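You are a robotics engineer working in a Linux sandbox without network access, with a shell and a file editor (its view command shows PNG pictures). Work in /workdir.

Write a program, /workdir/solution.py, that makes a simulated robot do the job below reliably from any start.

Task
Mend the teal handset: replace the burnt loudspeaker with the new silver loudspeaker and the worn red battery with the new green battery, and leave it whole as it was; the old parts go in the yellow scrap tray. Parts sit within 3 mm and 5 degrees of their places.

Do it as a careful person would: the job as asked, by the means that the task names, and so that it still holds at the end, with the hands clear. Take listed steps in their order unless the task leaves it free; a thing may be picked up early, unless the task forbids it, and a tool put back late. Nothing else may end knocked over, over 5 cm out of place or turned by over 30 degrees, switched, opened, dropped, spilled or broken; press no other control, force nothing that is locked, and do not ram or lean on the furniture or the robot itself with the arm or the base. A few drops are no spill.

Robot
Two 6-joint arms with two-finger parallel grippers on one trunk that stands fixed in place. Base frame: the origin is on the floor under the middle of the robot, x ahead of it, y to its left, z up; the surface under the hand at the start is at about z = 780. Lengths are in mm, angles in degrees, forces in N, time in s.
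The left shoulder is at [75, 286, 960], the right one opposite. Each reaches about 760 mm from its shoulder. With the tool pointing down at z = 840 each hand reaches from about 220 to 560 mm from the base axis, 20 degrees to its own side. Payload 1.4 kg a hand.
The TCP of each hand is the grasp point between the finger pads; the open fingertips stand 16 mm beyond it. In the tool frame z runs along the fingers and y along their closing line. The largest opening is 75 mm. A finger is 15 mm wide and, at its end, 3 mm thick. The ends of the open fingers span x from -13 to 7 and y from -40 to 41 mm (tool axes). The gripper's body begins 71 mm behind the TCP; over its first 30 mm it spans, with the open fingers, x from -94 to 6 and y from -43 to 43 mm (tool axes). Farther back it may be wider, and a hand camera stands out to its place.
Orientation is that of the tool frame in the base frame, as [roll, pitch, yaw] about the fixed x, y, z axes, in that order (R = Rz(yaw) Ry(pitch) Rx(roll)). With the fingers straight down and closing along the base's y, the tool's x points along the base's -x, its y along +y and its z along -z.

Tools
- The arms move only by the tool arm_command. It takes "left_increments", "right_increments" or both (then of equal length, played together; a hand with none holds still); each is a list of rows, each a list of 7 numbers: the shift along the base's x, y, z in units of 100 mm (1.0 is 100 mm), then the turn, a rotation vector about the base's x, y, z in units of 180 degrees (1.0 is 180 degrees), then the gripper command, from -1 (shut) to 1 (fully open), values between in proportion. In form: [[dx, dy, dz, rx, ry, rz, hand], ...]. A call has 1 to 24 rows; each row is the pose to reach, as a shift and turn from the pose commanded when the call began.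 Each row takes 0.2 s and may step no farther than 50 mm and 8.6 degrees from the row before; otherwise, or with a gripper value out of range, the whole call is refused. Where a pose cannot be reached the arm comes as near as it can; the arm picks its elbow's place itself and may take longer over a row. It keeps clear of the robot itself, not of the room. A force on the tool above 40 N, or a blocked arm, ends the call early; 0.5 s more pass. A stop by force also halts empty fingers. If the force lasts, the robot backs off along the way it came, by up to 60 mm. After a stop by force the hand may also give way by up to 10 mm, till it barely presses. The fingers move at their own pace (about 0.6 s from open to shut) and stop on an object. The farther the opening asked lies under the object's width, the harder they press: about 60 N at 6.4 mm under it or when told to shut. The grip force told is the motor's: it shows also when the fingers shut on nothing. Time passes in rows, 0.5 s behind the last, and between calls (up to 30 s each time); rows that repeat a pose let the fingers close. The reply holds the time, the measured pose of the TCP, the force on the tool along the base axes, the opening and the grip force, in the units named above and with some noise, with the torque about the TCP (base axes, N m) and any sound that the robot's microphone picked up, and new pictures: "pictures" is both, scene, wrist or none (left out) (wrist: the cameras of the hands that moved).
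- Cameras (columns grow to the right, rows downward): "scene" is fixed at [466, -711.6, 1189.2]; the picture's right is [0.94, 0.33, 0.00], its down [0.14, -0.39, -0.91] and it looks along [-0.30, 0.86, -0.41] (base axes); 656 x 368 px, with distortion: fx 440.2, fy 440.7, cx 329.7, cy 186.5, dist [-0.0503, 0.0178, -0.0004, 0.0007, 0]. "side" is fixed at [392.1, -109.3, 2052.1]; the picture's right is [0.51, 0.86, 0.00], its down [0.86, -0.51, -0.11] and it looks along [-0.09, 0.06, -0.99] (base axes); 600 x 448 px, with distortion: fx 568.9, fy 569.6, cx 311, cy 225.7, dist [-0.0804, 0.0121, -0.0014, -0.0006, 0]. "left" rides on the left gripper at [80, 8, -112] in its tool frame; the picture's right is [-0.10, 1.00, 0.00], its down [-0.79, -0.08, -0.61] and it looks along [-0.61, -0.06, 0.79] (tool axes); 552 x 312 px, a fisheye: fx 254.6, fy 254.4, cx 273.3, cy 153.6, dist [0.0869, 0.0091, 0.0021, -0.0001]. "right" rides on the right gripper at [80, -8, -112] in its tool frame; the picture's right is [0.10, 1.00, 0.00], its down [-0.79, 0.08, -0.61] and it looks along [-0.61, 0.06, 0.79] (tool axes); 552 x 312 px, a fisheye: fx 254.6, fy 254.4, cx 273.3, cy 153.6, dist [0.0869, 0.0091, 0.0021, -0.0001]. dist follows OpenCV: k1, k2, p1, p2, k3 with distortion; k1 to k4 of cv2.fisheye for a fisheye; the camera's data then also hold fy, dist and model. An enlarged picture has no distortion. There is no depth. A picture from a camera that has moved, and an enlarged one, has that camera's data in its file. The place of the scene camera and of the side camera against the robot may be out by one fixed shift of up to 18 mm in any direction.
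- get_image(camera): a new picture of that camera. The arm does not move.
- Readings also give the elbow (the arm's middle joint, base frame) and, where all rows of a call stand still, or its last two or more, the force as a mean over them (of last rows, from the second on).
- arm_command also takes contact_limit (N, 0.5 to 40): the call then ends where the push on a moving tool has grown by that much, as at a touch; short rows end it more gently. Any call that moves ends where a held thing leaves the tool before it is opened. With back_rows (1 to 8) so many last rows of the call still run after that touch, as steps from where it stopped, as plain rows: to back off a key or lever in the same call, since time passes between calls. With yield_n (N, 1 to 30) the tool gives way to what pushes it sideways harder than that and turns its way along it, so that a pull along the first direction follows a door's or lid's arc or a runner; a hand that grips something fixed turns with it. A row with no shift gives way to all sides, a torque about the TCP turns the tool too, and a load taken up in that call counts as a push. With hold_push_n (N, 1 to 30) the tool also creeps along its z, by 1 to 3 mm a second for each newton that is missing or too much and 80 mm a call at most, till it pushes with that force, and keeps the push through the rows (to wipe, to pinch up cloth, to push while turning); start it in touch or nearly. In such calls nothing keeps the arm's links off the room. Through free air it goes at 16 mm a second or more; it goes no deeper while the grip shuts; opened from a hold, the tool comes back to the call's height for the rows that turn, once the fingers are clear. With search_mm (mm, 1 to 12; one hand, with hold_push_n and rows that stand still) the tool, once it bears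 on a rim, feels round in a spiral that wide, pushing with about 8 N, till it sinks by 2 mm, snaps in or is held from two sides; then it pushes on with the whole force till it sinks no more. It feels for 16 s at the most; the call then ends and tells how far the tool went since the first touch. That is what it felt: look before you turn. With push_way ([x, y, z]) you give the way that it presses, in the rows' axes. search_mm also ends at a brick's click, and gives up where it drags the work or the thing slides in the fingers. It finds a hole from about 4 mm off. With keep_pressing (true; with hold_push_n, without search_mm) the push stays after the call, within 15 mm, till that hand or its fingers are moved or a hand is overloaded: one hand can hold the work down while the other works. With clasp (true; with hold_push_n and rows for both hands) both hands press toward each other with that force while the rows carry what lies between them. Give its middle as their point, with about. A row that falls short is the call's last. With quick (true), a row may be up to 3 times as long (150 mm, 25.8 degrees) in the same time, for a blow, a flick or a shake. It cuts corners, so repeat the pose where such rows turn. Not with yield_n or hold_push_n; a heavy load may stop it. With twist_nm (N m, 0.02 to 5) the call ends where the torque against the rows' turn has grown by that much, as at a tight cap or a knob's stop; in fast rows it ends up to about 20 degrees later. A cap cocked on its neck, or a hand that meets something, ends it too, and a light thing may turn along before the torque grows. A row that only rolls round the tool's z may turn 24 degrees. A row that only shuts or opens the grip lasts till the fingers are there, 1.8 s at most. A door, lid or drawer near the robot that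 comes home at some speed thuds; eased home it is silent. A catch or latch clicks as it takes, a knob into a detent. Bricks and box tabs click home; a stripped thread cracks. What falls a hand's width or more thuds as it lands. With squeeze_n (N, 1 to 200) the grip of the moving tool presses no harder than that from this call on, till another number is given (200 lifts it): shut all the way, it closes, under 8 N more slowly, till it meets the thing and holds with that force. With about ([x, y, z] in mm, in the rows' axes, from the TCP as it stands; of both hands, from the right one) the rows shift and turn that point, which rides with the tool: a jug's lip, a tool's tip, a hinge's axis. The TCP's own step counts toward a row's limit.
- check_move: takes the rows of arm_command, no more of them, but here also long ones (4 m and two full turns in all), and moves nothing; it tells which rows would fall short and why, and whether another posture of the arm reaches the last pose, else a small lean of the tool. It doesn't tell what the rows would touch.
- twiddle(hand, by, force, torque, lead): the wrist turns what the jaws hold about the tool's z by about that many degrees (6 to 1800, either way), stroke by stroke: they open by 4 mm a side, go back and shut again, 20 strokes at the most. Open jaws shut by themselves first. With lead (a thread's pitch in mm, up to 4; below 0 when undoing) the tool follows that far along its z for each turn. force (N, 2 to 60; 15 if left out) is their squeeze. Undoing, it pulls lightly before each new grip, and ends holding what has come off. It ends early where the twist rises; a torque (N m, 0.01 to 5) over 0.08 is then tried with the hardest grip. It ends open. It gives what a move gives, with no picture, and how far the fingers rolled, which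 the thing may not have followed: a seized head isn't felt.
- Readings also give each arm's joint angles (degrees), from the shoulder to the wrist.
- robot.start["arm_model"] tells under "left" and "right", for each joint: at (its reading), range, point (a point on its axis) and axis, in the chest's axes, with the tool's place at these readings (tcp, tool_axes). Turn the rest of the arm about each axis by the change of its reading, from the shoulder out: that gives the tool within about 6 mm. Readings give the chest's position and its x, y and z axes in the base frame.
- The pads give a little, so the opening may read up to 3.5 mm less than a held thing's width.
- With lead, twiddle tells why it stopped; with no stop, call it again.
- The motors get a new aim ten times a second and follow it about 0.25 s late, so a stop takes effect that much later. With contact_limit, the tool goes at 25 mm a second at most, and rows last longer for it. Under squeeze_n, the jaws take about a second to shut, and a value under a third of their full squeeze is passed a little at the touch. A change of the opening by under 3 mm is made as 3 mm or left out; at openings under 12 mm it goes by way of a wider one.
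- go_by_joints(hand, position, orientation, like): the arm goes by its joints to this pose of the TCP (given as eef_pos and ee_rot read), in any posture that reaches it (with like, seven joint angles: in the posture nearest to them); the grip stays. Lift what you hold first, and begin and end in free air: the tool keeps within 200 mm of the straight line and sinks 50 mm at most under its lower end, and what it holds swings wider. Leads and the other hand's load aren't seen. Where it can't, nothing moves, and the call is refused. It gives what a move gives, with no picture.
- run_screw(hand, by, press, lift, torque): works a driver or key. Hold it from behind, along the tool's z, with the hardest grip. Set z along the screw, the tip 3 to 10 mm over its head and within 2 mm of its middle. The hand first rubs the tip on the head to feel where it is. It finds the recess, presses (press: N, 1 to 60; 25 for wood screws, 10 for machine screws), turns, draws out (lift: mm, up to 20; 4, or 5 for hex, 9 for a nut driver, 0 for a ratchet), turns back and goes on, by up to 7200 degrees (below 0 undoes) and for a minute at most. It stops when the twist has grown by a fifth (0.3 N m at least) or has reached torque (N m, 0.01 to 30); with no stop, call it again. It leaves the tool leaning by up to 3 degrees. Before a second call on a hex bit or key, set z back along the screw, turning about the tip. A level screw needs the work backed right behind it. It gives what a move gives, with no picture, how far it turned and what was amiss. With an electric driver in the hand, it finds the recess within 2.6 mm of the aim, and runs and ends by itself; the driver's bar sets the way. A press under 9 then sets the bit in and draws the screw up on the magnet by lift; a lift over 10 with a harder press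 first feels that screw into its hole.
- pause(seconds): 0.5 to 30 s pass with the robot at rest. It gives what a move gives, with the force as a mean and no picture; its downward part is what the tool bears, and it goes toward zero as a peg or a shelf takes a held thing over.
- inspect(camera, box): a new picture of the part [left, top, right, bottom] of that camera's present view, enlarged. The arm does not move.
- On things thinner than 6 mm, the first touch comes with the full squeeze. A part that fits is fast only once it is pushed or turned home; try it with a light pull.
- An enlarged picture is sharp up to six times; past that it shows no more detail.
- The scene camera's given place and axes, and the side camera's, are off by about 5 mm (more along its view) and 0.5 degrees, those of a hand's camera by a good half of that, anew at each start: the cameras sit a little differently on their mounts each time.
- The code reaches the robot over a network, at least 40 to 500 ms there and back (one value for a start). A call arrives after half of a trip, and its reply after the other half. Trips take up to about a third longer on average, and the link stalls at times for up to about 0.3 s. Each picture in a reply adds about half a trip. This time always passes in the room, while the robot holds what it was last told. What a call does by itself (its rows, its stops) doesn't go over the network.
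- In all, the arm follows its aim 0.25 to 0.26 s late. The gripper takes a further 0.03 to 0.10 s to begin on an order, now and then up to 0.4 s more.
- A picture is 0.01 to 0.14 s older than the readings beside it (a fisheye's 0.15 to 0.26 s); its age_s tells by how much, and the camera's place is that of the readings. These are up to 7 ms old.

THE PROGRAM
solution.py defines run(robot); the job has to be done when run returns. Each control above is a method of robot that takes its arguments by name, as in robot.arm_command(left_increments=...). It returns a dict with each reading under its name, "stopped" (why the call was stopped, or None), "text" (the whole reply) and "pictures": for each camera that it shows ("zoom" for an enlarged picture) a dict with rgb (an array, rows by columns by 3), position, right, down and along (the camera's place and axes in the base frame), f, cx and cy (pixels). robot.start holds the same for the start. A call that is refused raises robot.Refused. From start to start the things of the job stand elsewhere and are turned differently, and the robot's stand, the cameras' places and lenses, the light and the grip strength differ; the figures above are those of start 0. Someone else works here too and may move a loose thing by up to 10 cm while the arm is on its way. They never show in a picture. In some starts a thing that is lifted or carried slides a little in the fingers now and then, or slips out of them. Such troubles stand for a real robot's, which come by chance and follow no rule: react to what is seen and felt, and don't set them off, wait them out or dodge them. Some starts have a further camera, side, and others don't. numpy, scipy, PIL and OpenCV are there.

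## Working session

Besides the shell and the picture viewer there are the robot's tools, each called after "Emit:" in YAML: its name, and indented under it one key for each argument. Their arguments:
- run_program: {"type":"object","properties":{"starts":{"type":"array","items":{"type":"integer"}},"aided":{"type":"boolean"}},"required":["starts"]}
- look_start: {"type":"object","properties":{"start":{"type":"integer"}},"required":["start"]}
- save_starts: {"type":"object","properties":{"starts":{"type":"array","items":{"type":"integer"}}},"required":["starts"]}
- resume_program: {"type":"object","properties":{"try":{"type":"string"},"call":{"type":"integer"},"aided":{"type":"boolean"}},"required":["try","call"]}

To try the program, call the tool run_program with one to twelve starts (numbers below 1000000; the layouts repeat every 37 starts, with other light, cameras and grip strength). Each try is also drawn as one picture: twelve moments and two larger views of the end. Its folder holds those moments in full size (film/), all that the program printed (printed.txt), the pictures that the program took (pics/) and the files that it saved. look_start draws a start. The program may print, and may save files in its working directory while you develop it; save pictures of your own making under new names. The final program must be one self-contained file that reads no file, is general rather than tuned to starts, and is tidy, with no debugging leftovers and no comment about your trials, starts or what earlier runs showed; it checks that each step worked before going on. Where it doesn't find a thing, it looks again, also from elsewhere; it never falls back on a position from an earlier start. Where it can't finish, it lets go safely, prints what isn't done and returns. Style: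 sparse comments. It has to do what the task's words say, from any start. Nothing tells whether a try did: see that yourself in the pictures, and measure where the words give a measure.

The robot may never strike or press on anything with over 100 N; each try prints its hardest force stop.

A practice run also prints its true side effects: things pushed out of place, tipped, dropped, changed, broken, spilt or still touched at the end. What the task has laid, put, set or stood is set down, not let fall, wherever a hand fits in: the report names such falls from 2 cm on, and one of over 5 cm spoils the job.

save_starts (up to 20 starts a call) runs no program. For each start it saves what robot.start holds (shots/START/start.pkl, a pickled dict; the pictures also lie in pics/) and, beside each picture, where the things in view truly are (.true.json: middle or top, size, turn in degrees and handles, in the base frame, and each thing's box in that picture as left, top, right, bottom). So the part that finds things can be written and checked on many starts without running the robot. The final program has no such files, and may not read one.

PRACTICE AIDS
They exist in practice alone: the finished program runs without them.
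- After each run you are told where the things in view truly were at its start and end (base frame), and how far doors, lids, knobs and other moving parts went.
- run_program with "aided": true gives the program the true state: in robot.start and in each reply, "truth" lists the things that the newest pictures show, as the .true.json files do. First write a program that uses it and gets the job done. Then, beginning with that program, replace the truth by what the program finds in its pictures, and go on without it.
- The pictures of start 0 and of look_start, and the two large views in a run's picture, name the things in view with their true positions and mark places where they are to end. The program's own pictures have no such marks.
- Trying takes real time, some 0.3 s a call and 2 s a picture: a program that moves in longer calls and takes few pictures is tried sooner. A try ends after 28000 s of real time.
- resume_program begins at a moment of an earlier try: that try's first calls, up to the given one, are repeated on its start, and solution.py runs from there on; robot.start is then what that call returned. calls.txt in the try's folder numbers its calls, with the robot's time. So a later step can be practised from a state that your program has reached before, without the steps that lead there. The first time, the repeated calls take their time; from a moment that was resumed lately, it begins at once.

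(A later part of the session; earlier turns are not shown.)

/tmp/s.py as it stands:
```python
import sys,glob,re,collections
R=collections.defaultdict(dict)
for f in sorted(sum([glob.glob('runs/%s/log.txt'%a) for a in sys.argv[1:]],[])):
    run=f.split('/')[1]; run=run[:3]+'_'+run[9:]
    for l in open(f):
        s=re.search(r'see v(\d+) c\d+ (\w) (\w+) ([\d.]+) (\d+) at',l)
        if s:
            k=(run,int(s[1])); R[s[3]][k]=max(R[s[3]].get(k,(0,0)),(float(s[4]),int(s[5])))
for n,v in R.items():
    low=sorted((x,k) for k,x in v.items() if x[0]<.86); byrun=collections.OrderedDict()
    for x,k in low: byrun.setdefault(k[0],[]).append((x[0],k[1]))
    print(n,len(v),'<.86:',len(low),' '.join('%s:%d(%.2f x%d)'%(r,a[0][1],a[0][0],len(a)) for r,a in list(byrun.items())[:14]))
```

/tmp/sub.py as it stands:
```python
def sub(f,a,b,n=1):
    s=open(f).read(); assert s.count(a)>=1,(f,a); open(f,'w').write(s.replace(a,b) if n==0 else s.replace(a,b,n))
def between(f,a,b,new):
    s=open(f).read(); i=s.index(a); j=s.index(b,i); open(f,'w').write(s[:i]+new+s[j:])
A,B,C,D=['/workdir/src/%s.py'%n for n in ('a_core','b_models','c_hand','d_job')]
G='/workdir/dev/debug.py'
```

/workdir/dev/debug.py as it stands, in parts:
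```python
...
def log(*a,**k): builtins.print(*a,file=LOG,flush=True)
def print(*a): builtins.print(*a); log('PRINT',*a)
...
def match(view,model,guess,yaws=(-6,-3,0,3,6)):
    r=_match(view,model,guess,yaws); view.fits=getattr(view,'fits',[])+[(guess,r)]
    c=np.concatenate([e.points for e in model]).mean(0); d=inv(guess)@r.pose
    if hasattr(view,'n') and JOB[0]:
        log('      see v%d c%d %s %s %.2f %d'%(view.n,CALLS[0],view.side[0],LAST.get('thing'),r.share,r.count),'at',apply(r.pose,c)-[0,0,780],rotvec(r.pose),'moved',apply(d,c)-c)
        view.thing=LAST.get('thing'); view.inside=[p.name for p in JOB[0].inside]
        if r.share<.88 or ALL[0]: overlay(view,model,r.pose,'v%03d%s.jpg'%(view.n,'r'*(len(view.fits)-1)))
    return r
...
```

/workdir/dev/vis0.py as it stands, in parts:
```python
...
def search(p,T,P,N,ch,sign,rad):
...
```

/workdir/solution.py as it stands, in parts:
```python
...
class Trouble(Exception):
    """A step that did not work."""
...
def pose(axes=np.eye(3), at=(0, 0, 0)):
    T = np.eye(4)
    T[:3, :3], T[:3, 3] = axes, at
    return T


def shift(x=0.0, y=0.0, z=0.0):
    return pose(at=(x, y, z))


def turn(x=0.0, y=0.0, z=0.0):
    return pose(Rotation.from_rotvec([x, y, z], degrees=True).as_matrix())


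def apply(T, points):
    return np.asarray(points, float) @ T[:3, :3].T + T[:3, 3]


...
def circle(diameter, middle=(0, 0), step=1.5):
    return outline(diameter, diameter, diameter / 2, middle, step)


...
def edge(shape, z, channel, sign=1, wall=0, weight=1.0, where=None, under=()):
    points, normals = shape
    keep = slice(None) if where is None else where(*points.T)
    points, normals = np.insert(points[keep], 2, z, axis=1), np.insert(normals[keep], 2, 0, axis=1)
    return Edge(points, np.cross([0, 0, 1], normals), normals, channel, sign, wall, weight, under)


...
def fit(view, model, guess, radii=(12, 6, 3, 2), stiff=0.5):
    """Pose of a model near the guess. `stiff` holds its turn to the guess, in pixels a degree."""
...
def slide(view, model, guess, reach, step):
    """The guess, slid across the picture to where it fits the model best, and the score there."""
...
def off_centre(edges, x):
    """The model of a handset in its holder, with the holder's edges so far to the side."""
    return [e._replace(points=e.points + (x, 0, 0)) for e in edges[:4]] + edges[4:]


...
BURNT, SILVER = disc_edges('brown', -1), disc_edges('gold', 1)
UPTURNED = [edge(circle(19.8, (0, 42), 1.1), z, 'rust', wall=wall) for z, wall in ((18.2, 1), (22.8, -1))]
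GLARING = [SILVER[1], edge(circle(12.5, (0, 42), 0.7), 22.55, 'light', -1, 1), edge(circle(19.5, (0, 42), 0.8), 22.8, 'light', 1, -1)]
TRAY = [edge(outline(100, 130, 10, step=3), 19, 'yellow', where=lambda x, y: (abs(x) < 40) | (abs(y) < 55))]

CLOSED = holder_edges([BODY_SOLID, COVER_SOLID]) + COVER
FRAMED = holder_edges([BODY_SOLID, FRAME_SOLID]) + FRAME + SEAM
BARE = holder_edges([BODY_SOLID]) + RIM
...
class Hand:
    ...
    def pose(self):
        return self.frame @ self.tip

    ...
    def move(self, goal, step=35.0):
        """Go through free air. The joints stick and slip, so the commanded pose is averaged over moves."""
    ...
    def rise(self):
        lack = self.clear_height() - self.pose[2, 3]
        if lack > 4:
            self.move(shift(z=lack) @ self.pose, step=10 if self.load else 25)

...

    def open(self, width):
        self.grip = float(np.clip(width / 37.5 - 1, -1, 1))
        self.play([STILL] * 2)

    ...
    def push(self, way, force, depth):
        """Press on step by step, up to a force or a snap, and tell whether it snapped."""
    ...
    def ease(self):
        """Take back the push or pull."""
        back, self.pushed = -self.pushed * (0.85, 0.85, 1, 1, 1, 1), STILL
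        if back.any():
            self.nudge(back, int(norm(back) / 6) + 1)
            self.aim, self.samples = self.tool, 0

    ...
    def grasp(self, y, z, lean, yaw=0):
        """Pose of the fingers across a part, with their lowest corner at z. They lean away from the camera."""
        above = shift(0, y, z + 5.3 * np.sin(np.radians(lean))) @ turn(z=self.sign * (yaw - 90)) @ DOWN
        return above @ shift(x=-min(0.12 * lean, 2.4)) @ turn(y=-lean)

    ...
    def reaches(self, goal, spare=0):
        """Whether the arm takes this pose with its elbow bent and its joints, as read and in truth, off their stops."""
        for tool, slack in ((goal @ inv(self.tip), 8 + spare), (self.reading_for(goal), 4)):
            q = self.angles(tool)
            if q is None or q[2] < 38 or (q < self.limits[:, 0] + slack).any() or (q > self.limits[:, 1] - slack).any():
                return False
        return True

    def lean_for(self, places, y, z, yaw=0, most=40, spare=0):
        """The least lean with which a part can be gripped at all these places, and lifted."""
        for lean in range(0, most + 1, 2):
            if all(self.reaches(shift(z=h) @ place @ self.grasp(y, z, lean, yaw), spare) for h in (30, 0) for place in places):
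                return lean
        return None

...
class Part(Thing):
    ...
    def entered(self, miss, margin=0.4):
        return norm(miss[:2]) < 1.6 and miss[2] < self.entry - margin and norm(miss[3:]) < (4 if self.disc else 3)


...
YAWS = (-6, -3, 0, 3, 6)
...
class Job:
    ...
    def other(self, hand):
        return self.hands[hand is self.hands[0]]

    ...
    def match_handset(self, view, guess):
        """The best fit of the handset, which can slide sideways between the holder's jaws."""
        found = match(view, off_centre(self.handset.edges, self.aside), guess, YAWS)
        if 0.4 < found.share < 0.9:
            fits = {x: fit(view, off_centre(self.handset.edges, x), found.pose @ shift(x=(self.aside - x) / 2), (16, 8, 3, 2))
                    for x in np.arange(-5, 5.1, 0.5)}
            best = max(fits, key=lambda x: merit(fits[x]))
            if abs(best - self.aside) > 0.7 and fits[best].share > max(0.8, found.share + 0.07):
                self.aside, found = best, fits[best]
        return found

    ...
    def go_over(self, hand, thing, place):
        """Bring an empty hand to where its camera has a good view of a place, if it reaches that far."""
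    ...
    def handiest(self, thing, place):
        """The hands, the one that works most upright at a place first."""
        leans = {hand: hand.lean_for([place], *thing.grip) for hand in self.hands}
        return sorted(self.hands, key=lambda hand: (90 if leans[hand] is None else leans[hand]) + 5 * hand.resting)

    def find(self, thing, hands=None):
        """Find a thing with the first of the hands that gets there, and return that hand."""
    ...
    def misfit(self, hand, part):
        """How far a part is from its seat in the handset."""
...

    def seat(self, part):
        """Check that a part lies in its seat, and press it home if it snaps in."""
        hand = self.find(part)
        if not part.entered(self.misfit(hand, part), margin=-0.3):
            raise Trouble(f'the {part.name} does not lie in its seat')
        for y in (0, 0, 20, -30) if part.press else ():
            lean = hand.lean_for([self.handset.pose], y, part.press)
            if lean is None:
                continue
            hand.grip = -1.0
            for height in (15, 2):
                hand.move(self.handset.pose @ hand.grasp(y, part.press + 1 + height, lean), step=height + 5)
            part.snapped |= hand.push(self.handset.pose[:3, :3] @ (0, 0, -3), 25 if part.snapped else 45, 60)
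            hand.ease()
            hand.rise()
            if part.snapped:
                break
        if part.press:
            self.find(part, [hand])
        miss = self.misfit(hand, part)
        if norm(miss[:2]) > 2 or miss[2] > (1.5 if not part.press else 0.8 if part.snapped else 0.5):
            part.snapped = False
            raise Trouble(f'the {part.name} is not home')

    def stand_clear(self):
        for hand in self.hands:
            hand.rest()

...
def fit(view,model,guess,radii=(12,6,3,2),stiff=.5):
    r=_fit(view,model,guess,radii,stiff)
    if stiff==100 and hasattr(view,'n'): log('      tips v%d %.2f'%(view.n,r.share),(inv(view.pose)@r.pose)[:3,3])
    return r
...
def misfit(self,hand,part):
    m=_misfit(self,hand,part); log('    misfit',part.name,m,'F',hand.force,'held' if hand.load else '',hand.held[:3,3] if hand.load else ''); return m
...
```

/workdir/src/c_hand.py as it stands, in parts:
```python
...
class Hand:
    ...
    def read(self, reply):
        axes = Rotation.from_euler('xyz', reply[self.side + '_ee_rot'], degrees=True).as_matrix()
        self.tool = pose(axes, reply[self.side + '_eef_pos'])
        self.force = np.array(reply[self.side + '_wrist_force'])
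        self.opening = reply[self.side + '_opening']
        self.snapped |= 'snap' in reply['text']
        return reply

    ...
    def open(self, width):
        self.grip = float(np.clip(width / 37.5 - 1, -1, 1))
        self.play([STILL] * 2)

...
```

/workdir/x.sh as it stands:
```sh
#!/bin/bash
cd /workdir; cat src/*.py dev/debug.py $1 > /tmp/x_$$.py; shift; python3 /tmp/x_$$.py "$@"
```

Emit:
run_program:
  starts: [129,130,132,133,134,148,149,150,151,152]

```text
start 129: the program ran to its end; ended at 545 s after 542 calls; force stops 0; side effects: none; picture: runs/066_start129/film.png
truly, at the start (base frame, mm): silver loudspeaker middle [360.0, -82.0, 797.0], turned -118.0 degrees; green battery middle [333.0, -133.0, 797.0], turned -118.0 degrees; teal handset middle [410.0, 100.0, 797.0], turned -90.0 degrees; inner frame middle [410.0, 100.0, 805.0], turned -90.0 degrees; teal cover middle [410.0, 100.0, 809.0], turned -90.0 degrees; yellow scrap tray top [405.0, 290.0, 784.0], turned -90.0 degrees; yellow scrap tray middle [405.0, 290.0, 790.0], turned -90.0 degrees; spares block middle [338.0, -111.0, 787.0], turned -118.0 degrees; steel phone holder middle [410.0, 100.0, 789.0], turned -90.0 degrees; soldering iron middle [565.0, 226.0, 811.0], turned 0.0 degrees; iron rest middle [565.0, 235.0, 800.0], turned -90.0 degrees; speaker board middle [525.0, 100.0, 781.0], turned -90.0 degrees; iron cord middle [552.0, 498.0, 786.0]; brass wool middle [675.0, 200.0, 794.0]; brass wool pot middle [675.0, 200.0, 795.0], turned -90.0 degrees; screw dish middle [695.0, 300.0, 787.0], turned -90.0 degrees
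truly, at the end (base frame, mm): silver loudspeaker middle [410.0, 141.0, 800.0], turned -91.0 degrees; green battery middle [409.0, 90.0, 806.0], turned -90.0 degrees; teal handset middle [410.0, 99.0, 797.0], turned -90.0 degrees; inner frame middle [410.0, 99.0, 805.0], turned -90.0 degrees; teal cover middle [410.0, 99.0, 809.0], turned -90.0 degrees; burnt loudspeaker middle [404.0, 327.0, 787.0], turned -90.0 degrees; worn red battery middle [406.0, 275.0, 787.0], turned -90.0 degrees; yellow scrap tray top [405.0, 290.0, 784.0], turned -90.0 degrees; yellow scrap tray middle [405.0, 290.0, 790.0], turned -90.0 degrees; iron cord middle [552.0, 498.0, 786.0]; spares block middle [338.0, -111.0, 787.0], turned -118.0 degrees; soldering iron middle [565.0, 226.0, 811.0], turned 0.0 degrees; SIM adapter middle [632.0, 523.0, 781.0], turned 4.0 degrees; station heat knob middle [649.0, 514.0, 807.0], turned to -120.0 degrees (shut -120.0, open 120.0); iron rest middle [565.0, 235.0, 800.0], turned -90.0 degrees
truly, parts that move: station heat knob turns from -120 (shut) to 120 (open) degrees: -120 at the start, -120 to -120 on the way, -120 at the end
Trouble: the inner frame is not where it was.
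Trouble: the inner frame has been moved.
The handset is mended and the old parts are in the scrap tray.

start 130: the program ran to its end; ended at 566 s after 527 calls; force stops 0; side effects: none; picture: runs/066_start130/film.png
truly, at the start (base frame, mm): silver loudspeaker middle [343.0, -127.0, 797.0], turned -59.0 degrees; green battery middle [373.0, -177.0, 797.0], turned -59.0 degrees; teal handset middle [410.0, 50.0, 797.0], turned -90.0 degrees; inner frame middle [410.0, 50.0, 805.0], turned -90.0 degrees; teal cover middle [410.0, 50.0, 809.0], turned -90.0 degrees; yellow scrap tray top [405.0, 240.0, 784.0], turned -90.0 degrees; spares block middle [356.0, -161.0, 787.0], turned -59.0 degrees; yellow scrap tray middle [405.0, 240.0, 790.0], turned -90.0 degrees; steel phone holder middle [410.0, 50.0, 789.0], turned -90.0 degrees; soldering iron middle [565.0, 176.0, 811.0], turned 0.0 degrees; speaker board middle [525.0, 50.0, 781.0], turned -90.0 degrees; iron rest middle [565.0, 185.0, 800.0], turned -90.0 degrees; brass wool middle [675.0, 150.0, 794.0]; brass wool pot middle [675.0, 150.0, 795.0], turned -90.0 degrees; iron cord middle [552.0, 448.0, 786.0]
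truly, at the end (base frame, mm): silver loudspeaker middle [410.0, 92.0, 800.0], turned -90.0 degrees; green battery middle [409.0, 41.0, 806.0], turned -90.0 degrees; teal handset middle [410.0, 49.0, 797.0], turned -90.0 degrees; inner frame middle [410.0, 49.0, 805.0], turned -90.0 degrees; teal cover middle [410.0, 49.0, 809.0], turned -90.0 degrees; burnt loudspeaker middle [405.0, 269.0, 787.0], turned -90.0 degrees; worn red battery middle [405.0, 221.0, 787.0], turned -91.0 degrees; yellow scrap tray top [405.0, 240.0, 784.0], turned -90.0 degrees; yellow scrap tray middle [405.0, 240.0, 790.0], turned -90.0 degrees; iron cord middle [552.0, 448.0, 786.0]; spares block middle [356.0, -161.0, 787.0], turned -59.0 degrees; plastic card middle [666.0, 506.0, 780.0], turned -178.0 degrees; soldering iron middle [565.0, 176.0, 811.0], turned 0.0 degrees
The handset is mended and the old parts are in the scrap tray.

start 132: the program ran to its end; ended at 648 s after 638 calls; force stops 0; side effects: none; picture: runs/066_start132/film.png
truly, at the start (base frame, mm): silver loudspeaker middle [520.0, -181.0, 797.0], turned -62.0 degrees; green battery middle [547.0, -232.0, 797.0], turned -62.0 degrees; teal handset middle [460.0, 0.0, 797.0], turned -90.0 degrees; inner frame middle [460.0, 0.0, 805.0], turned -90.0 degrees; teal cover middle [460.0, 0.0, 809.0], turned -90.0 degrees; yellow scrap tray top [455.0, 190.0, 784.0], turned -90.0 degrees; yellow scrap tray middle [455.0, 190.0, 790.0], turned -90.0 degrees; steel phone holder middle [460.0, 0.0, 789.0], turned -90.0 degrees; speaker board middle [575.0, 0.0, 781.0], turned -90.0 degrees; soldering iron middle [615.0, 126.0, 811.0], turned 0.0 degrees; iron rest middle [615.0,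 135.0, 800.0], turned -90.0 degrees; spares block middle [531.0, -216.0, 787.0], turned -62.0 degrees
truly, at the end (base frame, mm): silver loudspeaker middle [460.0, 42.0, 800.0], turned -90.0 degrees; green battery middle [460.0, -9.0, 806.0], turned -90.0 degrees; teal handset middle [460.0, 0.0, 797.0], turned -90.0 degrees; inner frame middle [460.0, 0.0, 805.0], turned -90.0 degrees; teal cover middle [460.0, 0.0, 809.0], turned -90.0 degrees; burnt loudspeaker middle [456.0, 230.0, 787.0], turned -91.0 degrees; worn red battery middle [455.0, 178.0, 787.0], turned -90.0 degrees; yellow scrap tray top [455.0, 190.0, 784.0], turned -90.0 degrees; yellow scrap tray middle [455.0, 190.0, 790.0], turned -90.0 degrees; iron cord middle [602.0, 398.0, 786.0]; spares block middle [531.0, -216.0, 787.0], turned -62.0 degrees
truly, parts that move: top drawer slides from 0 (shut) to 273 (open) mm: 0 at the start, 0 to 0 on the way, 0 at the end
The handset is mended and the old parts are in the scrap tray.

start 133: the program ran to its end; ended at 670 s after 545 calls; force stops 0; side effects: none; picture: runs/066_start133/film.png
truly, at the start (base frame, mm): silver loudspeaker middle [461.0, -280.0, 797.0], turned -69.0 degrees; green battery middle [482.0, -334.0, 797.0], turned -69.0 degrees; teal handset middle [410.0, -100.0, 797.0], turned -90.0 degrees; inner frame middle [410.0, -100.0, 805.0], turned -90.0 degrees; teal cover middle [410.0, -100.0, 809.0], turned -90.0 degrees; yellow scrap tray top [405.0, 90.0, 784.0], turned -90.0 degrees; yellow scrap tray middle [405.0, 90.0, 790.0], turned -90.0 degrees; steel phone holder middle [410.0, -100.0, 789.0], turned -90.0 degrees; spares block middle [469.0, -316.0, 787.0], turned -69.0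 degrees; soldering iron middle [565.0, 26.0, 811.0], turned 0.0 degrees; speaker board middle [525.0, -100.0, 781.0], turned -90.0 degrees; iron rest middle [565.0, 35.0, 800.0], turned -90.0 degrees; iron cord middle [552.0, 298.0, 786.0]
truly, at the end (base frame, mm): silver loudspeaker middle [410.0, -57.0, 800.0], turned -91.0 degrees; green battery middle [410.0, -109.0, 806.0], turned -91.0 degrees; teal handset middle [410.0, -99.0, 797.0], turned -90.0 degrees; inner frame middle [410.0, -99.0, 805.0], turned -91.0 degrees; teal cover middle [410.0, -99.0, 809.0], turned -90.0 degrees; burnt loudspeaker middle [404.0, 130.0, 787.0], turned -90.0 degrees; worn red battery middle [405.0, 72.0, 787.0], turned -90.0 degrees; yellow scrap tray top [405.0, 90.0, 784.0], turned -90.0 degrees; spares block middle [469.0, -316.0, 787.0], turned -69.0 degrees; iron cord middle [552.0, 298.0, 786.0]; yellow scrap tray middle [405.0, 90.0, 790.0], turned -90.0 degrees; steel phone holder middle [410.0, -99.0, 789.0], turned -90.0 degrees
The handset is mended and the old parts are in the scrap tray.

start 134: the program ran to its end; ended at 795 s after 670 calls; force stops 0; side effects: none; picture: runs/066_start134/film.png
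truly, at the start (base frame, mm): silver loudspeaker middle [409.0, -57.0, 797.0], turned -87.0 degrees; green battery middle [412.0, -115.0, 797.0], turned -87.0 degrees; teal handset middle [460.0, 100.0, 797.0], turned -90.0 degrees; inner frame middle [460.0, 100.0, 805.0], turned -90.0 degrees; teal cover middle [460.0, 100.0, 809.0], turned -90.0 degrees; yellow scrap tray top [455.0, 290.0, 784.0], turned -90.0 degrees; steel phone holder middle [460.0, 100.0, 789.0], turned -90.0 degrees; yellow scrap tray middle [455.0, 290.0, 790.0], turned -90.0 degrees; spares block middle [405.0, -94.0, 787.0], turned -87.0 degrees; speaker board middle [575.0, 100.0, 781.0], turned -90.0 degrees; soldering iron middle [615.0, 226.0, 811.0], turned 0.0 degrees; iron rest middle [615.0, 235.0, 800.0], turned -90.0 degrees
truly, at the end (base frame, mm): silver loudspeaker middle [460.0, 141.0, 800.0], turned -90.0 degrees; green battery middle [460.0, 90.0, 806.0], turned -90.0 degrees; teal handset middle [460.0, 99.0, 797.0], turned -90.0 degrees; inner frame middle [460.0, 99.0, 805.0], turned -90.0 degrees; teal cover middle [460.0, 99.0, 809.0], turned -90.0 degrees; burnt loudspeaker middle [457.0, 329.0, 787.0], turned -90.0 degrees; worn red battery middle [456.0, 274.0, 787.0], turned -90.0 degrees; yellow scrap tray top [455.0, 290.0, 784.0], turned -90.0 degrees; yellow scrap tray middle [455.0, 290.0, 790.0], turned -90.0 degrees; iron cord middle [602.0, 498.0, 786.0]
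truly, parts that move: top drawer slides from 0 (shut) to 273 (open) mm: 0 at the start, 0 to 0 on the way, 0 at the end
Trouble: the cover is not where it was.
Trouble: the cover has been moved.
The handset is mended and the old parts are in the scrap tray.

start 148: the program ran to its end; ended at 473 s after 502 calls; force stops 0; side effects: none; picture: runs/066_start148/film.png
truly, at the start (base frame, mm): silver loudspeaker middle [360.0, -188.0, 797.0], turned -60.0 degrees; green battery middle [389.0, -238.0, 797.0], turned -60.0 degrees; teal handset middle [360.0, 0.0, 797.0], turned -90.0 degrees; inner frame middle [360.0, 0.0, 805.0], turned -90.0 degrees; teal cover middle [360.0, 0.0, 809.0], turned -90.0 degrees; yellow scrap tray top [355.0, 190.0, 784.0], turned -90.0 degrees; spares block middle [373.0, -222.0, 787.0], turned -60.0 degrees; steel phone holder middle [360.0, 0.0, 789.0], turned -90.0 degrees; yellow scrap tray middle [355.0, 190.0, 790.0], turned -90.0 degrees; speaker board middle [475.0, 0.0, 781.0], turned -90.0 degrees; soldering iron middle [515.0, 126.0, 811.0], turned 0.0 degrees; iron rest middle [515.0, 135.0, 800.0], turned -90.0 degrees; brass wool middle [625.0, 100.0, 794.0]; brass wool pot middle [625.0, 100.0, 795.0], turned -90.0 degrees; yellow cloth middle [661.0, -234.0, 783.0], its own corners [[580.0, -162.0, 787.0], [590.0, -309.0, 783.0], [737.0, -304.0, 784.0], [724.0, -161.0, 783.0]], 100% lying open; spare battery middle [672.0, -75.0, 782.0], turned 94.0 degrees
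truly, at the end (base frame, mm): silver loudspeaker middle [359.0, 39.0, 800.0], turned -90.0 degrees; green battery middle [360.0, -12.0, 806.0], turned -89.0 degrees; teal handset middle [359.0, -2.0, 797.0], turned -90.0 degrees; inner frame middle [359.0, -2.0, 805.0], turned -89.0 degrees; teal cover middle [359.0, -2.0, 809.0], turned -90.0 degrees; burnt loudspeaker middle [354.0, 227.0, 787.0], turned -89.0 degrees; worn red battery middle [355.0, 173.0, 787.0], turned -90.0 degrees; yellow scrap tray top [355.0, 190.0, 784.0], turned -90.0 degrees; iron cord middle [502.0, 398.0, 786.0]; spares block middle [373.0, -222.0, 787.0], turned -60.0 degrees; yellow scrap tray middle [355.0, 190.0, 790.0], turned -90.0 degrees; SIM adapter middle [582.0, 423.0, 781.0], turned 4.0 degrees; station heat knob middle [599.0, 414.0, 807.0], turned to -120.0 degrees (shut -120.0, open 120.0); plastic card middle [616.0, 456.0, 780.0], turned -178.0 degrees; sticker film middle [628.0, 504.0, 781.0], turned -166.0 degrees; SIM adapter middle [646.0, 546.0, 780.0], turned -147.0 degrees
truly, parts that move: station heat knob turns from -120 (shut) to 120 (open) degrees: -120 at the start, -120 to -120 on the way, -120 at the end
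The handset is mended and the old parts are in the scrap tray.

start 149: the program ran to its end; ended at 873 s after 605 calls; force stops 0; side effects: none; picture: runs/066_start149/film.png
truly, at the start (base frame, mm): silver loudspeaker middle [569.0, -84.0, 797.0], turned -102.0 degrees; green battery middle [557.0, -141.0, 797.0], turned -102.0 degrees; teal handset middle [510.0, 100.0, 797.0], turned -90.0 degrees; inner frame middle [510.0, 100.0, 805.0], turned -90.0 degrees; teal cover middle [510.0, 100.0, 809.0], turned -90.0 degrees; yellow scrap tray top [505.0, 290.0, 784.0], turned -90.0 degrees; yellow scrap tray middle [505.0, 290.0, 790.0], turned -90.0 degrees; steel phone holder middle [510.0, 100.0, 789.0], turned -90.0 degrees; soldering iron middle [665.0, 226.0, 811.0], turned 0.0 degrees; speaker board middle [625.0, 100.0, 781.0], turned -90.0 degrees; iron rest middle [665.0, 235.0, 800.0], turned -90.0 degrees
truly, at the end (base frame, mm): silver loudspeaker middle [509.0, 141.0, 800.0], turned -95.0 degrees; green battery middle [510.0, 91.0, 806.0], turned -90.0 degrees; teal handset middle [510.0, 100.0, 797.0], turned -90.0 degrees; inner frame middle [510.0, 100.0, 805.0], turned -90.0 degrees; teal cover middle [510.0, 100.0, 809.0], turned -90.0 degrees; burnt loudspeaker middle [505.0, 327.0, 787.0], turned -90.0 degrees; worn red battery middle [507.0, 280.0, 787.0], turned -90.0 degrees; yellow scrap tray top [505.0, 290.0, 784.0], turned -90.0 degrees; yellow scrap tray middle [505.0, 290.0, 790.0], turned -90.0 degrees; iron cord middle [652.0, 498.0, 786.0]
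truly, parts that move: top drawer slides from 0 (shut) to 273 (open) mm: 0 at the start, 0 to 0 on the way, 0 at the end
Trouble: the silver loudspeaker is not where it was.
Trouble: the silver loudspeaker has been moved.
The handset is mended and the old parts are in the scrap tray.

start 150: the program ran to its end; ended at 543 s after 558 calls; force stops 0; side effects: none; picture: runs/066_start150/film.png
truly, at the start (base frame, mm): silver loudspeaker middle [507.0, -185.0, 797.0], turned -70.0 degrees; green battery middle [527.0, -239.0, 797.0], turned -70.0 degrees; teal handset middle [460.0, 0.0, 797.0], turned -90.0 degrees; inner frame middle [460.0, 0.0, 805.0], turned -90.0 degrees; teal cover middle [460.0, 0.0, 809.0], turned -90.0 degrees; yellow scrap tray top [455.0, 190.0, 784.0], turned -90.0 degrees; yellow scrap tray middle [455.0, 190.0, 790.0], turned -90.0 degrees; steel phone holder middle [460.0, 0.0, 789.0], turned -90.0 degrees; soldering iron middle [615.0, 126.0, 811.0], turned 0.0 degrees; speaker board middle [575.0, 0.0, 781.0], turned -90.0 degrees; iron rest middle [615.0, 135.0, 800.0], turned -90.0 degrees; spares block middle [513.0, -220.0, 787.0], turned -70.0 degrees; iron cord middle [602.0, 398.0, 786.0]
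truly, at the end (base frame, mm): silver loudspeaker middle [460.0, 42.0, 800.0], turned -89.0 degrees; green battery middle [460.0, -9.0, 806.0], turned -90.0 degrees; teal handset middle [460.0, 0.0, 797.0], turned -90.0 degrees; inner frame middle [460.0, 0.0, 805.0], turned -90.0 degrees; teal cover middle [460.0, 0.0, 809.0], turned -90.0 degrees; burnt loudspeaker middle [455.0, 227.0, 787.0], turned -89.0 degrees; worn red battery middle [455.0, 174.0, 787.0], turned -90.0 degrees; yellow scrap tray top [455.0, 190.0, 784.0], turned -90.0 degrees; yellow scrap tray middle [455.0, 190.0, 790.0], turned -90.0 degrees; iron cord middle [602.0, 398.0, 786.0]; spares block middle [513.0, -220.0, 787.0], turned -70.0 degrees
truly, parts that move: top drawer slides from 0 (shut) to 273 (open) mm: 0 at the start, 0 to 0 on the way, 0 at the end
The handset is mended and the old parts are in the scrap tray.

start 151: the program ran to its end; ended at 572 s after 546 calls; force stops 0; side effects: none; picture: runs/066_start151/film.png
truly, at the start (base frame, mm): silver loudspeaker middle [430.0, -233.0, 797.0], turned -80.0 degrees; green battery middle [441.0, -290.0, 797.0], turned -80.0 degrees; teal handset middle [410.0, -50.0, 797.0], turned -90.0 degrees; inner frame middle [410.0, -50.0, 805.0], turned -90.0 degrees; teal cover middle [410.0, -50.0, 809.0], turned -90.0 degrees; yellow scrap tray top [405.0, 140.0, 784.0], turned -90.0 degrees; spares block middle [431.0, -270.0, 787.0], turned -80.0 degrees; yellow scrap tray middle [405.0, 140.0, 790.0], turned -90.0 degrees; steel phone holder middle [410.0, -50.0, 789.0], turned -90.0 degrees; speaker board middle [525.0, -50.0, 781.0], turned -90.0 degrees; soldering iron middle [565.0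, 76.0, 811.0], turned 0.0 degrees; iron rest middle [565.0, 85.0, 800.0], turned -90.0 degrees; yellow cloth middle [711.0, -284.0, 783.0], its own corners [[630.0, -212.0, 787.0], [640.0, -359.0, 783.0], [787.0, -354.0, 784.0], [774.0, -211.0, 783.0]], 100% lying open
truly, at the end (base frame, mm): silver loudspeaker middle [408.0, -8.0, 800.0], turned -90.0 degrees; green battery middle [408.0, -59.0, 806.0], turned -90.0 degrees; teal handset middle [408.0, -49.0, 797.0], turned -90.0 degrees; inner frame middle [408.0, -49.0, 805.0], turned -90.0 degrees; teal cover middle [408.0, -49.0, 809.0], turned -90.0 degrees; burnt loudspeaker middle [405.0, 178.0, 787.0], turned -90.0 degrees; worn red battery middle [405.0, 124.0, 787.0], turned -90.0 degrees; yellow scrap tray top [405.0, 140.0, 784.0], turned -90.0 degrees; spares block middle [431.0, -270.0, 787.0], turned -80.0 degrees; iron cord middle [552.0, 348.0, 786.0]; yellow scrap tray middle [405.0, 140.0, 790.0], turned -90.0 degrees; SIM adapter middle [632.0, 373.0, 781.0], turned 4.0 degrees
truly, parts that move: station heat knob turns from -120 (shut) to 120 (open) degrees: -120 at the start, -120 to -120 on the way, -120 at the end
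The handset is mended and the old parts are in the scrap tray.

start 152: the program ran to its end; ended at 523 s after 542 calls; force stops 0; side effects: none; picture: runs/066_start152/film.png
truly, at the start (base frame, mm): silver loudspeaker middle [282.0, -222.0, 797.0], turned -82.0 degrees; green battery middle [290.0, -279.0, 797.0], turned -82.0 degrees; teal handset middle [360.0, -50.0, 797.0], turned -90.0 degrees; inner frame middle [360.0, -50.0, 805.0], turned -90.0 degrees; teal cover middle [360.0, -50.0, 809.0], turned -90.0 degrees; yellow scrap tray top [355.0, 140.0, 784.0], turned -90.0 degrees; spares block middle [281.0, -258.0, 787.0], turned -82.0 degrees; yellow scrap tray middle [355.0, 140.0, 790.0], turned -90.0 degrees; steel phone holder middle [360.0, -50.0, 789.0], turned -90.0 degrees; speaker board middle [475.0, -50.0, 781.0], turned -90.0 degrees; soldering iron middle [515.0, 76.0, 811.0], turned 0.0 degrees; iron rest middle [515.0, 85.0, 800.0], turned -90.0 degrees; brass wool middle [625.0, 50.0, 794.0]; brass wool pot middle [625.0, 50.0, 795.0], turned -90.0 degrees; iron cord middle [502.0, 348.0, 786.0]; screw dish middle [645.0, 150.0, 787.0], turned -90.0 degrees
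truly, at the end (base frame, mm): silver loudspeaker middle [360.0, -9.0, 800.0], turned -90.0 degrees; green battery middle [359.0, -60.0, 806.0], turned -90.0 degrees; teal handset middle [359.0, -51.0, 797.0], turned -90.0 degrees; inner frame middle [359.0, -51.0, 805.0], turned -90.0 degrees; teal cover middle [359.0, -51.0, 809.0], turned -90.0 degrees; burnt loudspeaker middle [355.0, 178.0, 787.0], turned -90.0 degrees; worn red battery middle [356.0, 122.0, 787.0], turned -90.0 degrees; yellow scrap tray top [355.0, 140.0, 784.0], turned -90.0 degrees; spares block middle [281.0, -258.0, 787.0], turned -82.0 degrees; iron cord middle [502.0, 348.0, 786.0]; yellow scrap tray middle [355.0, 140.0, 790.0], turned -90.0 degrees
truly, parts that move: station heat knob turns from -120 (shut) to 120 (open) degrees: -120 at the start, -120 to -120 on the way, -120 at the end
The handset is mended and the old parts are in the scrap tray.
```

```bash
cd /workdir && cat > /tmp/marg.py <<'EOF'
import glob,re,collections,numpy as np,sys
np.set_printoptions(precision=2,suppress=True,linewidth=200)
D=collections.defaultdict(list)
vec=lambda s:np.array(s.split(),float)
for f in sorted(x for g in sys.argv[1].split() for x in glob.glob('runs/%s/log.txt'%g)):
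    L=open(f).read().split('\n'); tips={}; prevF={}; sees=collections.OrderedDict(); step=0; take=''; reach=0
    for i,l in enumerate(L):
        w=l.split()
        if not w: continue
        if w[0]=='STEP': step=int(w[1])
        if w[0]=='tips':
            s=float(w[2]); v=vec(re.search(r'\[(.*?)\]',l).group(1))
            if s>tips.get(w[1],(0,))[0]: tips[w[1]]=(s,np.linalg.norm(v))
        if w[0]=='SOUNDED': D['sounded underside (-4..3)'].append(float(w[-1])-1.5)
        if w[0]=='see':
            k=(w[1],w[4]); s=(float(w[5]),int(w[6]),step)
            if s[0]*s[1]>=sees.get(k,(0,0,0))[0]*sees.get(k,(0,0,0))[1]: sees[k]=s
        m=re.match(r'\s+c\d+ (\w) .*F \[(.*?)\] op ([\d.]+)',l)
        if m:
            F=vec(m.group(2))
            if 'pop' in l: D['force before pop'].append(-prevF.get(m.group(1),F)[2])
            if 'snap' in l: D['force before snap'].append(prevF.get(m.group(1),F)[2])
            D['|F|'].append(np.linalg.norm(F)); prevF[m.group(1)]=F
    for s,n in tips.values(): D['tips share (.75)'].append(s); D['tips off (15)'].append(n)
    for (v,t),(s,c,st) in sees.items():
        if s>.6 and st>3: D['share '+t].append(s); D['count '+t].append(c)
for k in sorted(D): print('%-30s'%k,len(D[k]),np.percentile(D[k],[0,1,5,50,95,99,100]))
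EOF
python3 /tmp/marg.py '056* 060* 064* 066*'; python3 /tmp/seat.py '066*'; cat runs/06[046]*/printed.txt | sort | uniq -c
```

```text
count burnt_loudspeaker        164 [56. 56. 56. 56. 56. 56. 56.]
count cover                    590 [ 80.    97.78 125.   186.   229.   230.   230.  ]
count green_battery            578 [107. 107. 109. 147. 154. 154. 154.]
count handset                  1946 [ 94.   103.45 112.25 244.   458.75 610.   640.  ]
count holder                   56 [148.   149.1  156.5  195.5  243.75 249.   249.  ]
count inner_frame              585 [138.   144.84 158.2  190.   199.   199.   200.  ]
count red_battery              158 [106.   107.   108.   146.   148.   148.43 149.  ]
count scrap_tray               231 [ 61.   67.6  71.  109.  126.  128.  128. ]
count silver_loudspeaker       914 [ 35.    47.13  53.    56.    56.    56.   104.  ]
force before pop               76 [ 2.6   3.35  4.78  8.8  14.8  16.92 18.5 ]
force before snap              74 [ 8.    8.15  9.62 19.6  25.21 26.11 26.4 ]
share burnt_loudspeaker        164 [1. 1. 1. 1. 1. 1. 1.]
share cover                    590 [0.88 0.9  0.95 1.   1.   1.   1.  ]
share green_battery            578 [0.87 0.92 0.94 0.98 1.   1.   1.  ]
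share handset                  1946 [0.71 0.79 0.85 0.98 1.   1.   1.  ]
share holder                   56 [0.97 0.98 0.98 0.99 1.   1.   1.  ]
share inner_frame              585 [0.8  0.81 0.84 0.97 0.99 0.99 1.  ]
share red_battery              158 [0.92 0.93 0.93 0.95 0.96 0.98 0.98]
share scrap_tray               231 [0.64 0.77 0.85 0.95 1.   1.   1.  ]
share silver_loudspeaker       914 [0.62 0.76 0.95 1.   1.   1.   1.  ]
sounded underside (-4..3)      39 [-1.01 -0.93 -0.7   0.29  1.39  1.48  1.52]
tips off (15)                  76 [0.96 1.05 1.45 3.82 6.71 7.97 8.43]
tips share (.75)               76 [0.89 0.89 0.95 1.   1.   1.   1.  ]
|F|                            9165 [ 0.1   0.46  0.78  2.87 13.3  21.15 30.63]
silver loudspeaker held 10 z [-0.58 -0.5  -0.18  0.55  0.79  1.39  1.76] xy [0.51 0.56 0.57] rot [0.27 0.9 ]
silver loudspeaker pre 10 z [-0.01 -0.01  0.   -0.    0.    0.    0.  ] xy [0.4  0.46 0.46] rot [0.55 1.16]
silver loudspeaker post 10 z [-0.01 -0.01  0.   -0.    0.    0.    0.  ] xy [0.42 0.52 0.54] rot [0.54 1.15]
inner frame held 10 z [0.86 0.9  0.98 1.07 1.19 1.3  1.34] xy [0.42 0.67 0.77] rot [0.36 0.75]
inner frame pre 10 z [0.89 0.91 1.1  1.34 1.55 1.76 1.78] xy [0.29 0.46 0.53] rot [0.41 0.88]
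inner frame post 10 z [-0.31 -0.21 -0.04  0.09  0.3   0.48  0.5 ] xy [0.13 0.27 0.33] rot [0.38 0.67]
green battery held 10 z [3.14 3.34 3.94 4.3  4.79 5.71 6.05] xy [0.47 0.76 0.84] rot [0.35 1.  ]
green battery pre 10 z [-0.95 -0.81 -0.5  -0.21 -0.11 -0.05 -0.03] xy [0.54 0.91 1.01] rot [0.49 0.84]
green battery post 10 z [-1.21 -0.94 -0.45 -0.16 -0.09  0.02  0.03] xy [0.53 0.96 1.1 ] rot [0.47 0.98]
cover held 10 z [1.76 1.76 2.13 3.12 3.48 4.12 4.18] xy [0.33 0.65 0.78] rot [0.26 0.68]
cover pre 10 z [1.11 1.17 1.29 1.35 1.41 1.49 1.51] xy [0.35 0.45 0.49] rot [0.23 0.37]
cover post 10 z [-0.08 -0.05  0.11  0.13  0.21  0.26  0.28] xy [0.14 0.31 0.4 ] rot [0.31 0.51]
      1 Not done: fit the silver loudspeaker; fit the inner frame; fit the green battery; fit the cover.
     29 The handset is mended and the old parts are in the scrap tray.
      1 Trouble: the burnt loudspeaker is not in the tray.
      1 Trouble: the cover has been moved.
      1 Trouble: the cover is not where it was.
      2 Trouble: the green battery slipped out of the fingers.
      3 Trouble: the inner frame has been moved.
      3 Trouble: the inner frame is not where it was.
      2 Trouble: the silver loudspeaker has been moved.
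      5 Trouble: the silver loudspeaker is not where it was.
```

```bash
cd /workdir && python3 - <<'EOF'
exec(open('/tmp/sub.py').read())
between(D,"    def seat(self, part):","    def stand_clear(self):",'''    def press_home(self, hand, part):
        """Press on a part with shut fingers, at one place after another, till it snaps in."""
        for y in (0, 0, 20, -30):
            lean = hand.lean_for([self.handset.pose], y, part.press)
            if lean is None:
                continue
            hand.grip = -1.0
            for height in (15, 2):
                hand.move(self.handset.pose @ hand.grasp(y, part.press + 1 + height, lean), step=height + 5)
            part.snapped |= hand.push(self.handset.pose[:3, :3] @ (0, 0, -3), 25 if part.snapped else 45, 60)
            hand.ease()
            hand.rise()
            if part.snapped:
                return

    def seat(self, part):
        """Check that a part lies in its seat, and press it home if it snaps in."""
        hand = self.find(part)
        miss, highest = self.misfit(hand, part), 1.5
        if not part.entered(miss, margin=-0.3):
            raise Trouble(f'the {part.name} does not lie in its seat')
        if part.press:
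            self.press_home(hand, part)
            self.find(part, [hand])
            highest = np.clip(miss[2] - 0.8, 0.8, 1.2) if part.snapped else 0.5
            miss = self.misfit(hand, part)
        if norm(miss[:2]) > 2 or miss[2] > highest:
            part.snapped = False
            raise Trouble(f'the {part.name} is not home')

''')
sub(B,"GLARING = [SILVER[1], edge(circle(12.5, (0, 42), 0.7), 22.55, 'light', -1, 1), edge(circle(19.5, (0, 42), 0.8), 22.8, 'light', 1, -1)]",
"""GLARING = [
    SILVER[1],
    edge(circle(12.5, (0, 42), 0.7), 22.55, 'light', sign=-1, wall=1),
    edge(circle(19.5, (0, 42), 0.8), 22.8, 'light', wall=-1),
]""")
EOF
cat src/*.py > solution.py; python3 -m py_compile solution.py; python3 -m pyflakes solution.py 2>&1 | head; awk 'length>125{print NR": "length": "$0}' solution.py; python3 - <<'EOF'
import ast,re
s=open('/workdir/solution.py').read(); t=ast.parse(s)
names=set()
for n in ast.walk(t):
    if isinstance(n,(ast.FunctionDef,ast.ClassDef)): names.add(n.name)
    if isinstance(n,ast.Attribute) and isinstance(n.ctx,ast.Store): names.add(n.attr)
for n in t.body:
    if isinstance(n,ast.Assign):
        for x in ast.walk(n.targets[0]):
            if isinstance(x,ast.Name): names.add(x.id)
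print('unused',[n for n in names if len(re.findall(r'\b'+n+r'\b',s))<2])
print([c for c in ('teal','green','red','gold','light','cyan','brown','steel','rust','yellow') if s.count("'%s'"%c)<2])
print(len(s.split('\n')),'lines;','open(' in s.replace('.open(','').replace('def open(',''),'truth' in s.replace('in truth',''))
EOF
grep -n "#" solution.py | grep -v -- "-----"
```

```text
python3.13: No module named pyflakes
252: 129:         starts = [slide(view, model, shift(*(middle + rise * ray / norm(ray))) @ turn(z=yaw) @ shift(*-middle) @ guess, 21, 1.75)
698: 127:             if all(self.reaches(shift(z=h) @ place @ self.grasp(y, z, lean, yaw), spare) for h in (30, 0) for place in places):
818: 129:                 if part is not self.other(hand).load and (abs(apply(inv(guess) @ part.pose, part.middle)[:2]) < (60, 100)).all():
833: 126:             fits = {x: fit(view, off_centre(self.handset.edges, x), found.pose @ shift(x=(self.aside - x) / 2), (16, 8, 3, 2))
912: 126:                 hand = next((hand for hand in hands or self.handiest(thing, place) if self.go_over(hand, thing, place)), None)
unused ['run']
[]
1314 lines; False False
134:# The colour channel falls (sign 1) or rises (sign -1) along `out`. `wall` keeps only the points whose
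135:# wall faces the camera (1) or faces away (-1); `under` are solids of the same model that hide them.
265:# A patch of colour that gives a thing away: its size, and its middle in the thing's frame.
768:# Heights above a grip at which the fingers are lined up, and the miss allowed sideways and in height.
933:        if part.disc and part is not hand.load:  # a small disc's bearing is seen well, its distance is not
1200:            # Fingertips that stand on the socket's rim may keep a centred loudspeaker from sinking.
```

```bash
cd /workdir && python3 - <<'EOF'
exec(open('/tmp/sub.py').read())
sub(A,'''        starts = [slide(view, model, shift(*(middle + rise * ray / norm(ray))) @ turn(z=yaw) @ shift(*-middle) @ guess, 21, 1.75)
                  for yaw in yaws for rise in (-24, -12, 0, 12, 24)]
''','''        guesses = [shift(*(middle + rise * ray / norm(ray))) @ turn(z=yaw) @ shift(*-middle) @ guess
                   for yaw in yaws for rise in (-24, -12, 0, 12, 24)]
        starts = [slide(view, model, T, 21, 1.75) for T in guesses]
''')
sub(C,'''            if all(self.reaches(shift(z=h) @ place @ self.grasp(y, z, lean, yaw), spare) for h in (30, 0) for place in places):
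''','''            grasp = self.grasp(y, z, lean, yaw)
            if all(self.reaches(shift(z=h) @ place @ grasp, spare) for h in (30, 0) for place in places):
''')
sub(D,'''                if part is not self.other(hand).load and (abs(apply(inv(guess) @ part.pose, part.middle)[:2]) < (60, 100)).all():
''','''                x, y, _ = apply(inv(guess) @ part.pose, part.middle)
                if part is not self.other(hand).load and abs(x) < 60 and abs(y) < 100:
''')
sub(D,'''        found = match(view, off_centre(self.handset.edges, self.aside), guess, YAWS)
        if 0.4 < found.share < 0.9:
            fits = {x: fit(view, off_centre(self.handset.edges, x), found.pose @ shift(x=(self.aside - x) / 2), (16, 8, 3, 2))
''','''        edges = self.handset.edges
        found = match(view, off_centre(edges, self.aside), guess, YAWS)
        if 0.4 < found.share < 0.9:
            fits = {x: fit(view, off_centre(edges, x), found.pose @ shift(x=(self.aside - x) / 2), (16, 8, 3, 2))
''')
sub(D,'''                hand = next((hand for hand in hands or self.handiest(thing, place) if self.go_over(hand, thing, place)), None)
''','''                order = hands or self.handiest(thing, place)
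                hand = next((hand for hand in order if self.go_over(hand, thing, place)), None)
''')
EOF
cat src/*.py > solution.py; python3 -m py_compile solution.py; awk 'length>120{print NR": "length}' solution.py | tr '\n' ' '; ./x.sh dev/reg.py '066_start129 066_start149' | grep -v PRINT | head -5; cat src/*.py > solution.py; md5sum solution.py; tail -16 solution.py
```

```text
309: 124 646: 121 887: 125 1152: 125 1177: 121 304 old ok 293 new ok 293 time 0.18022492458552622 1.2113705679999995 shares [0.79 0.84 0.97]
066_start149 14 scrap_tray 1.00 125 -> 0.90 107 [ 1.45  6.69  5.79 -1.59  0.34 -0.33] aside 0
066_start149 60 silver_loudspeaker 0.84 47 -> 1.00 93 [-0.01  1.57  2.87  1.52  4.26  0.01] aside 0
46f3a35afcf71ccb632413444fa0ba76  solution.py
    return [np.r_[r * np.cos(a), r * np.sin(a), 0, 0, 0, 0] for r, a in zip(reach, angle)] + [STILL] * 2


def run(robot):
    job = Job(robot)
    done = {name: False for name, *_ in job.steps()}
    for name, step, *arguments in job.steps():
        done[name] = job.persist(step, *arguments)
        only_scrap_astray = step == job.discard and arguments[0] not in job.inside
        if not done[name] and not only_scrap_astray:
            break
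    done['take the hands clear'] = job.persist(job.stand_clear)
    if all(done.values()):
        print('The handset is mended and the old parts are in the scrap tray.')
    else:
        print('Not done: ' + '; '.join(name for name in done if not done[name]) + '.')
```

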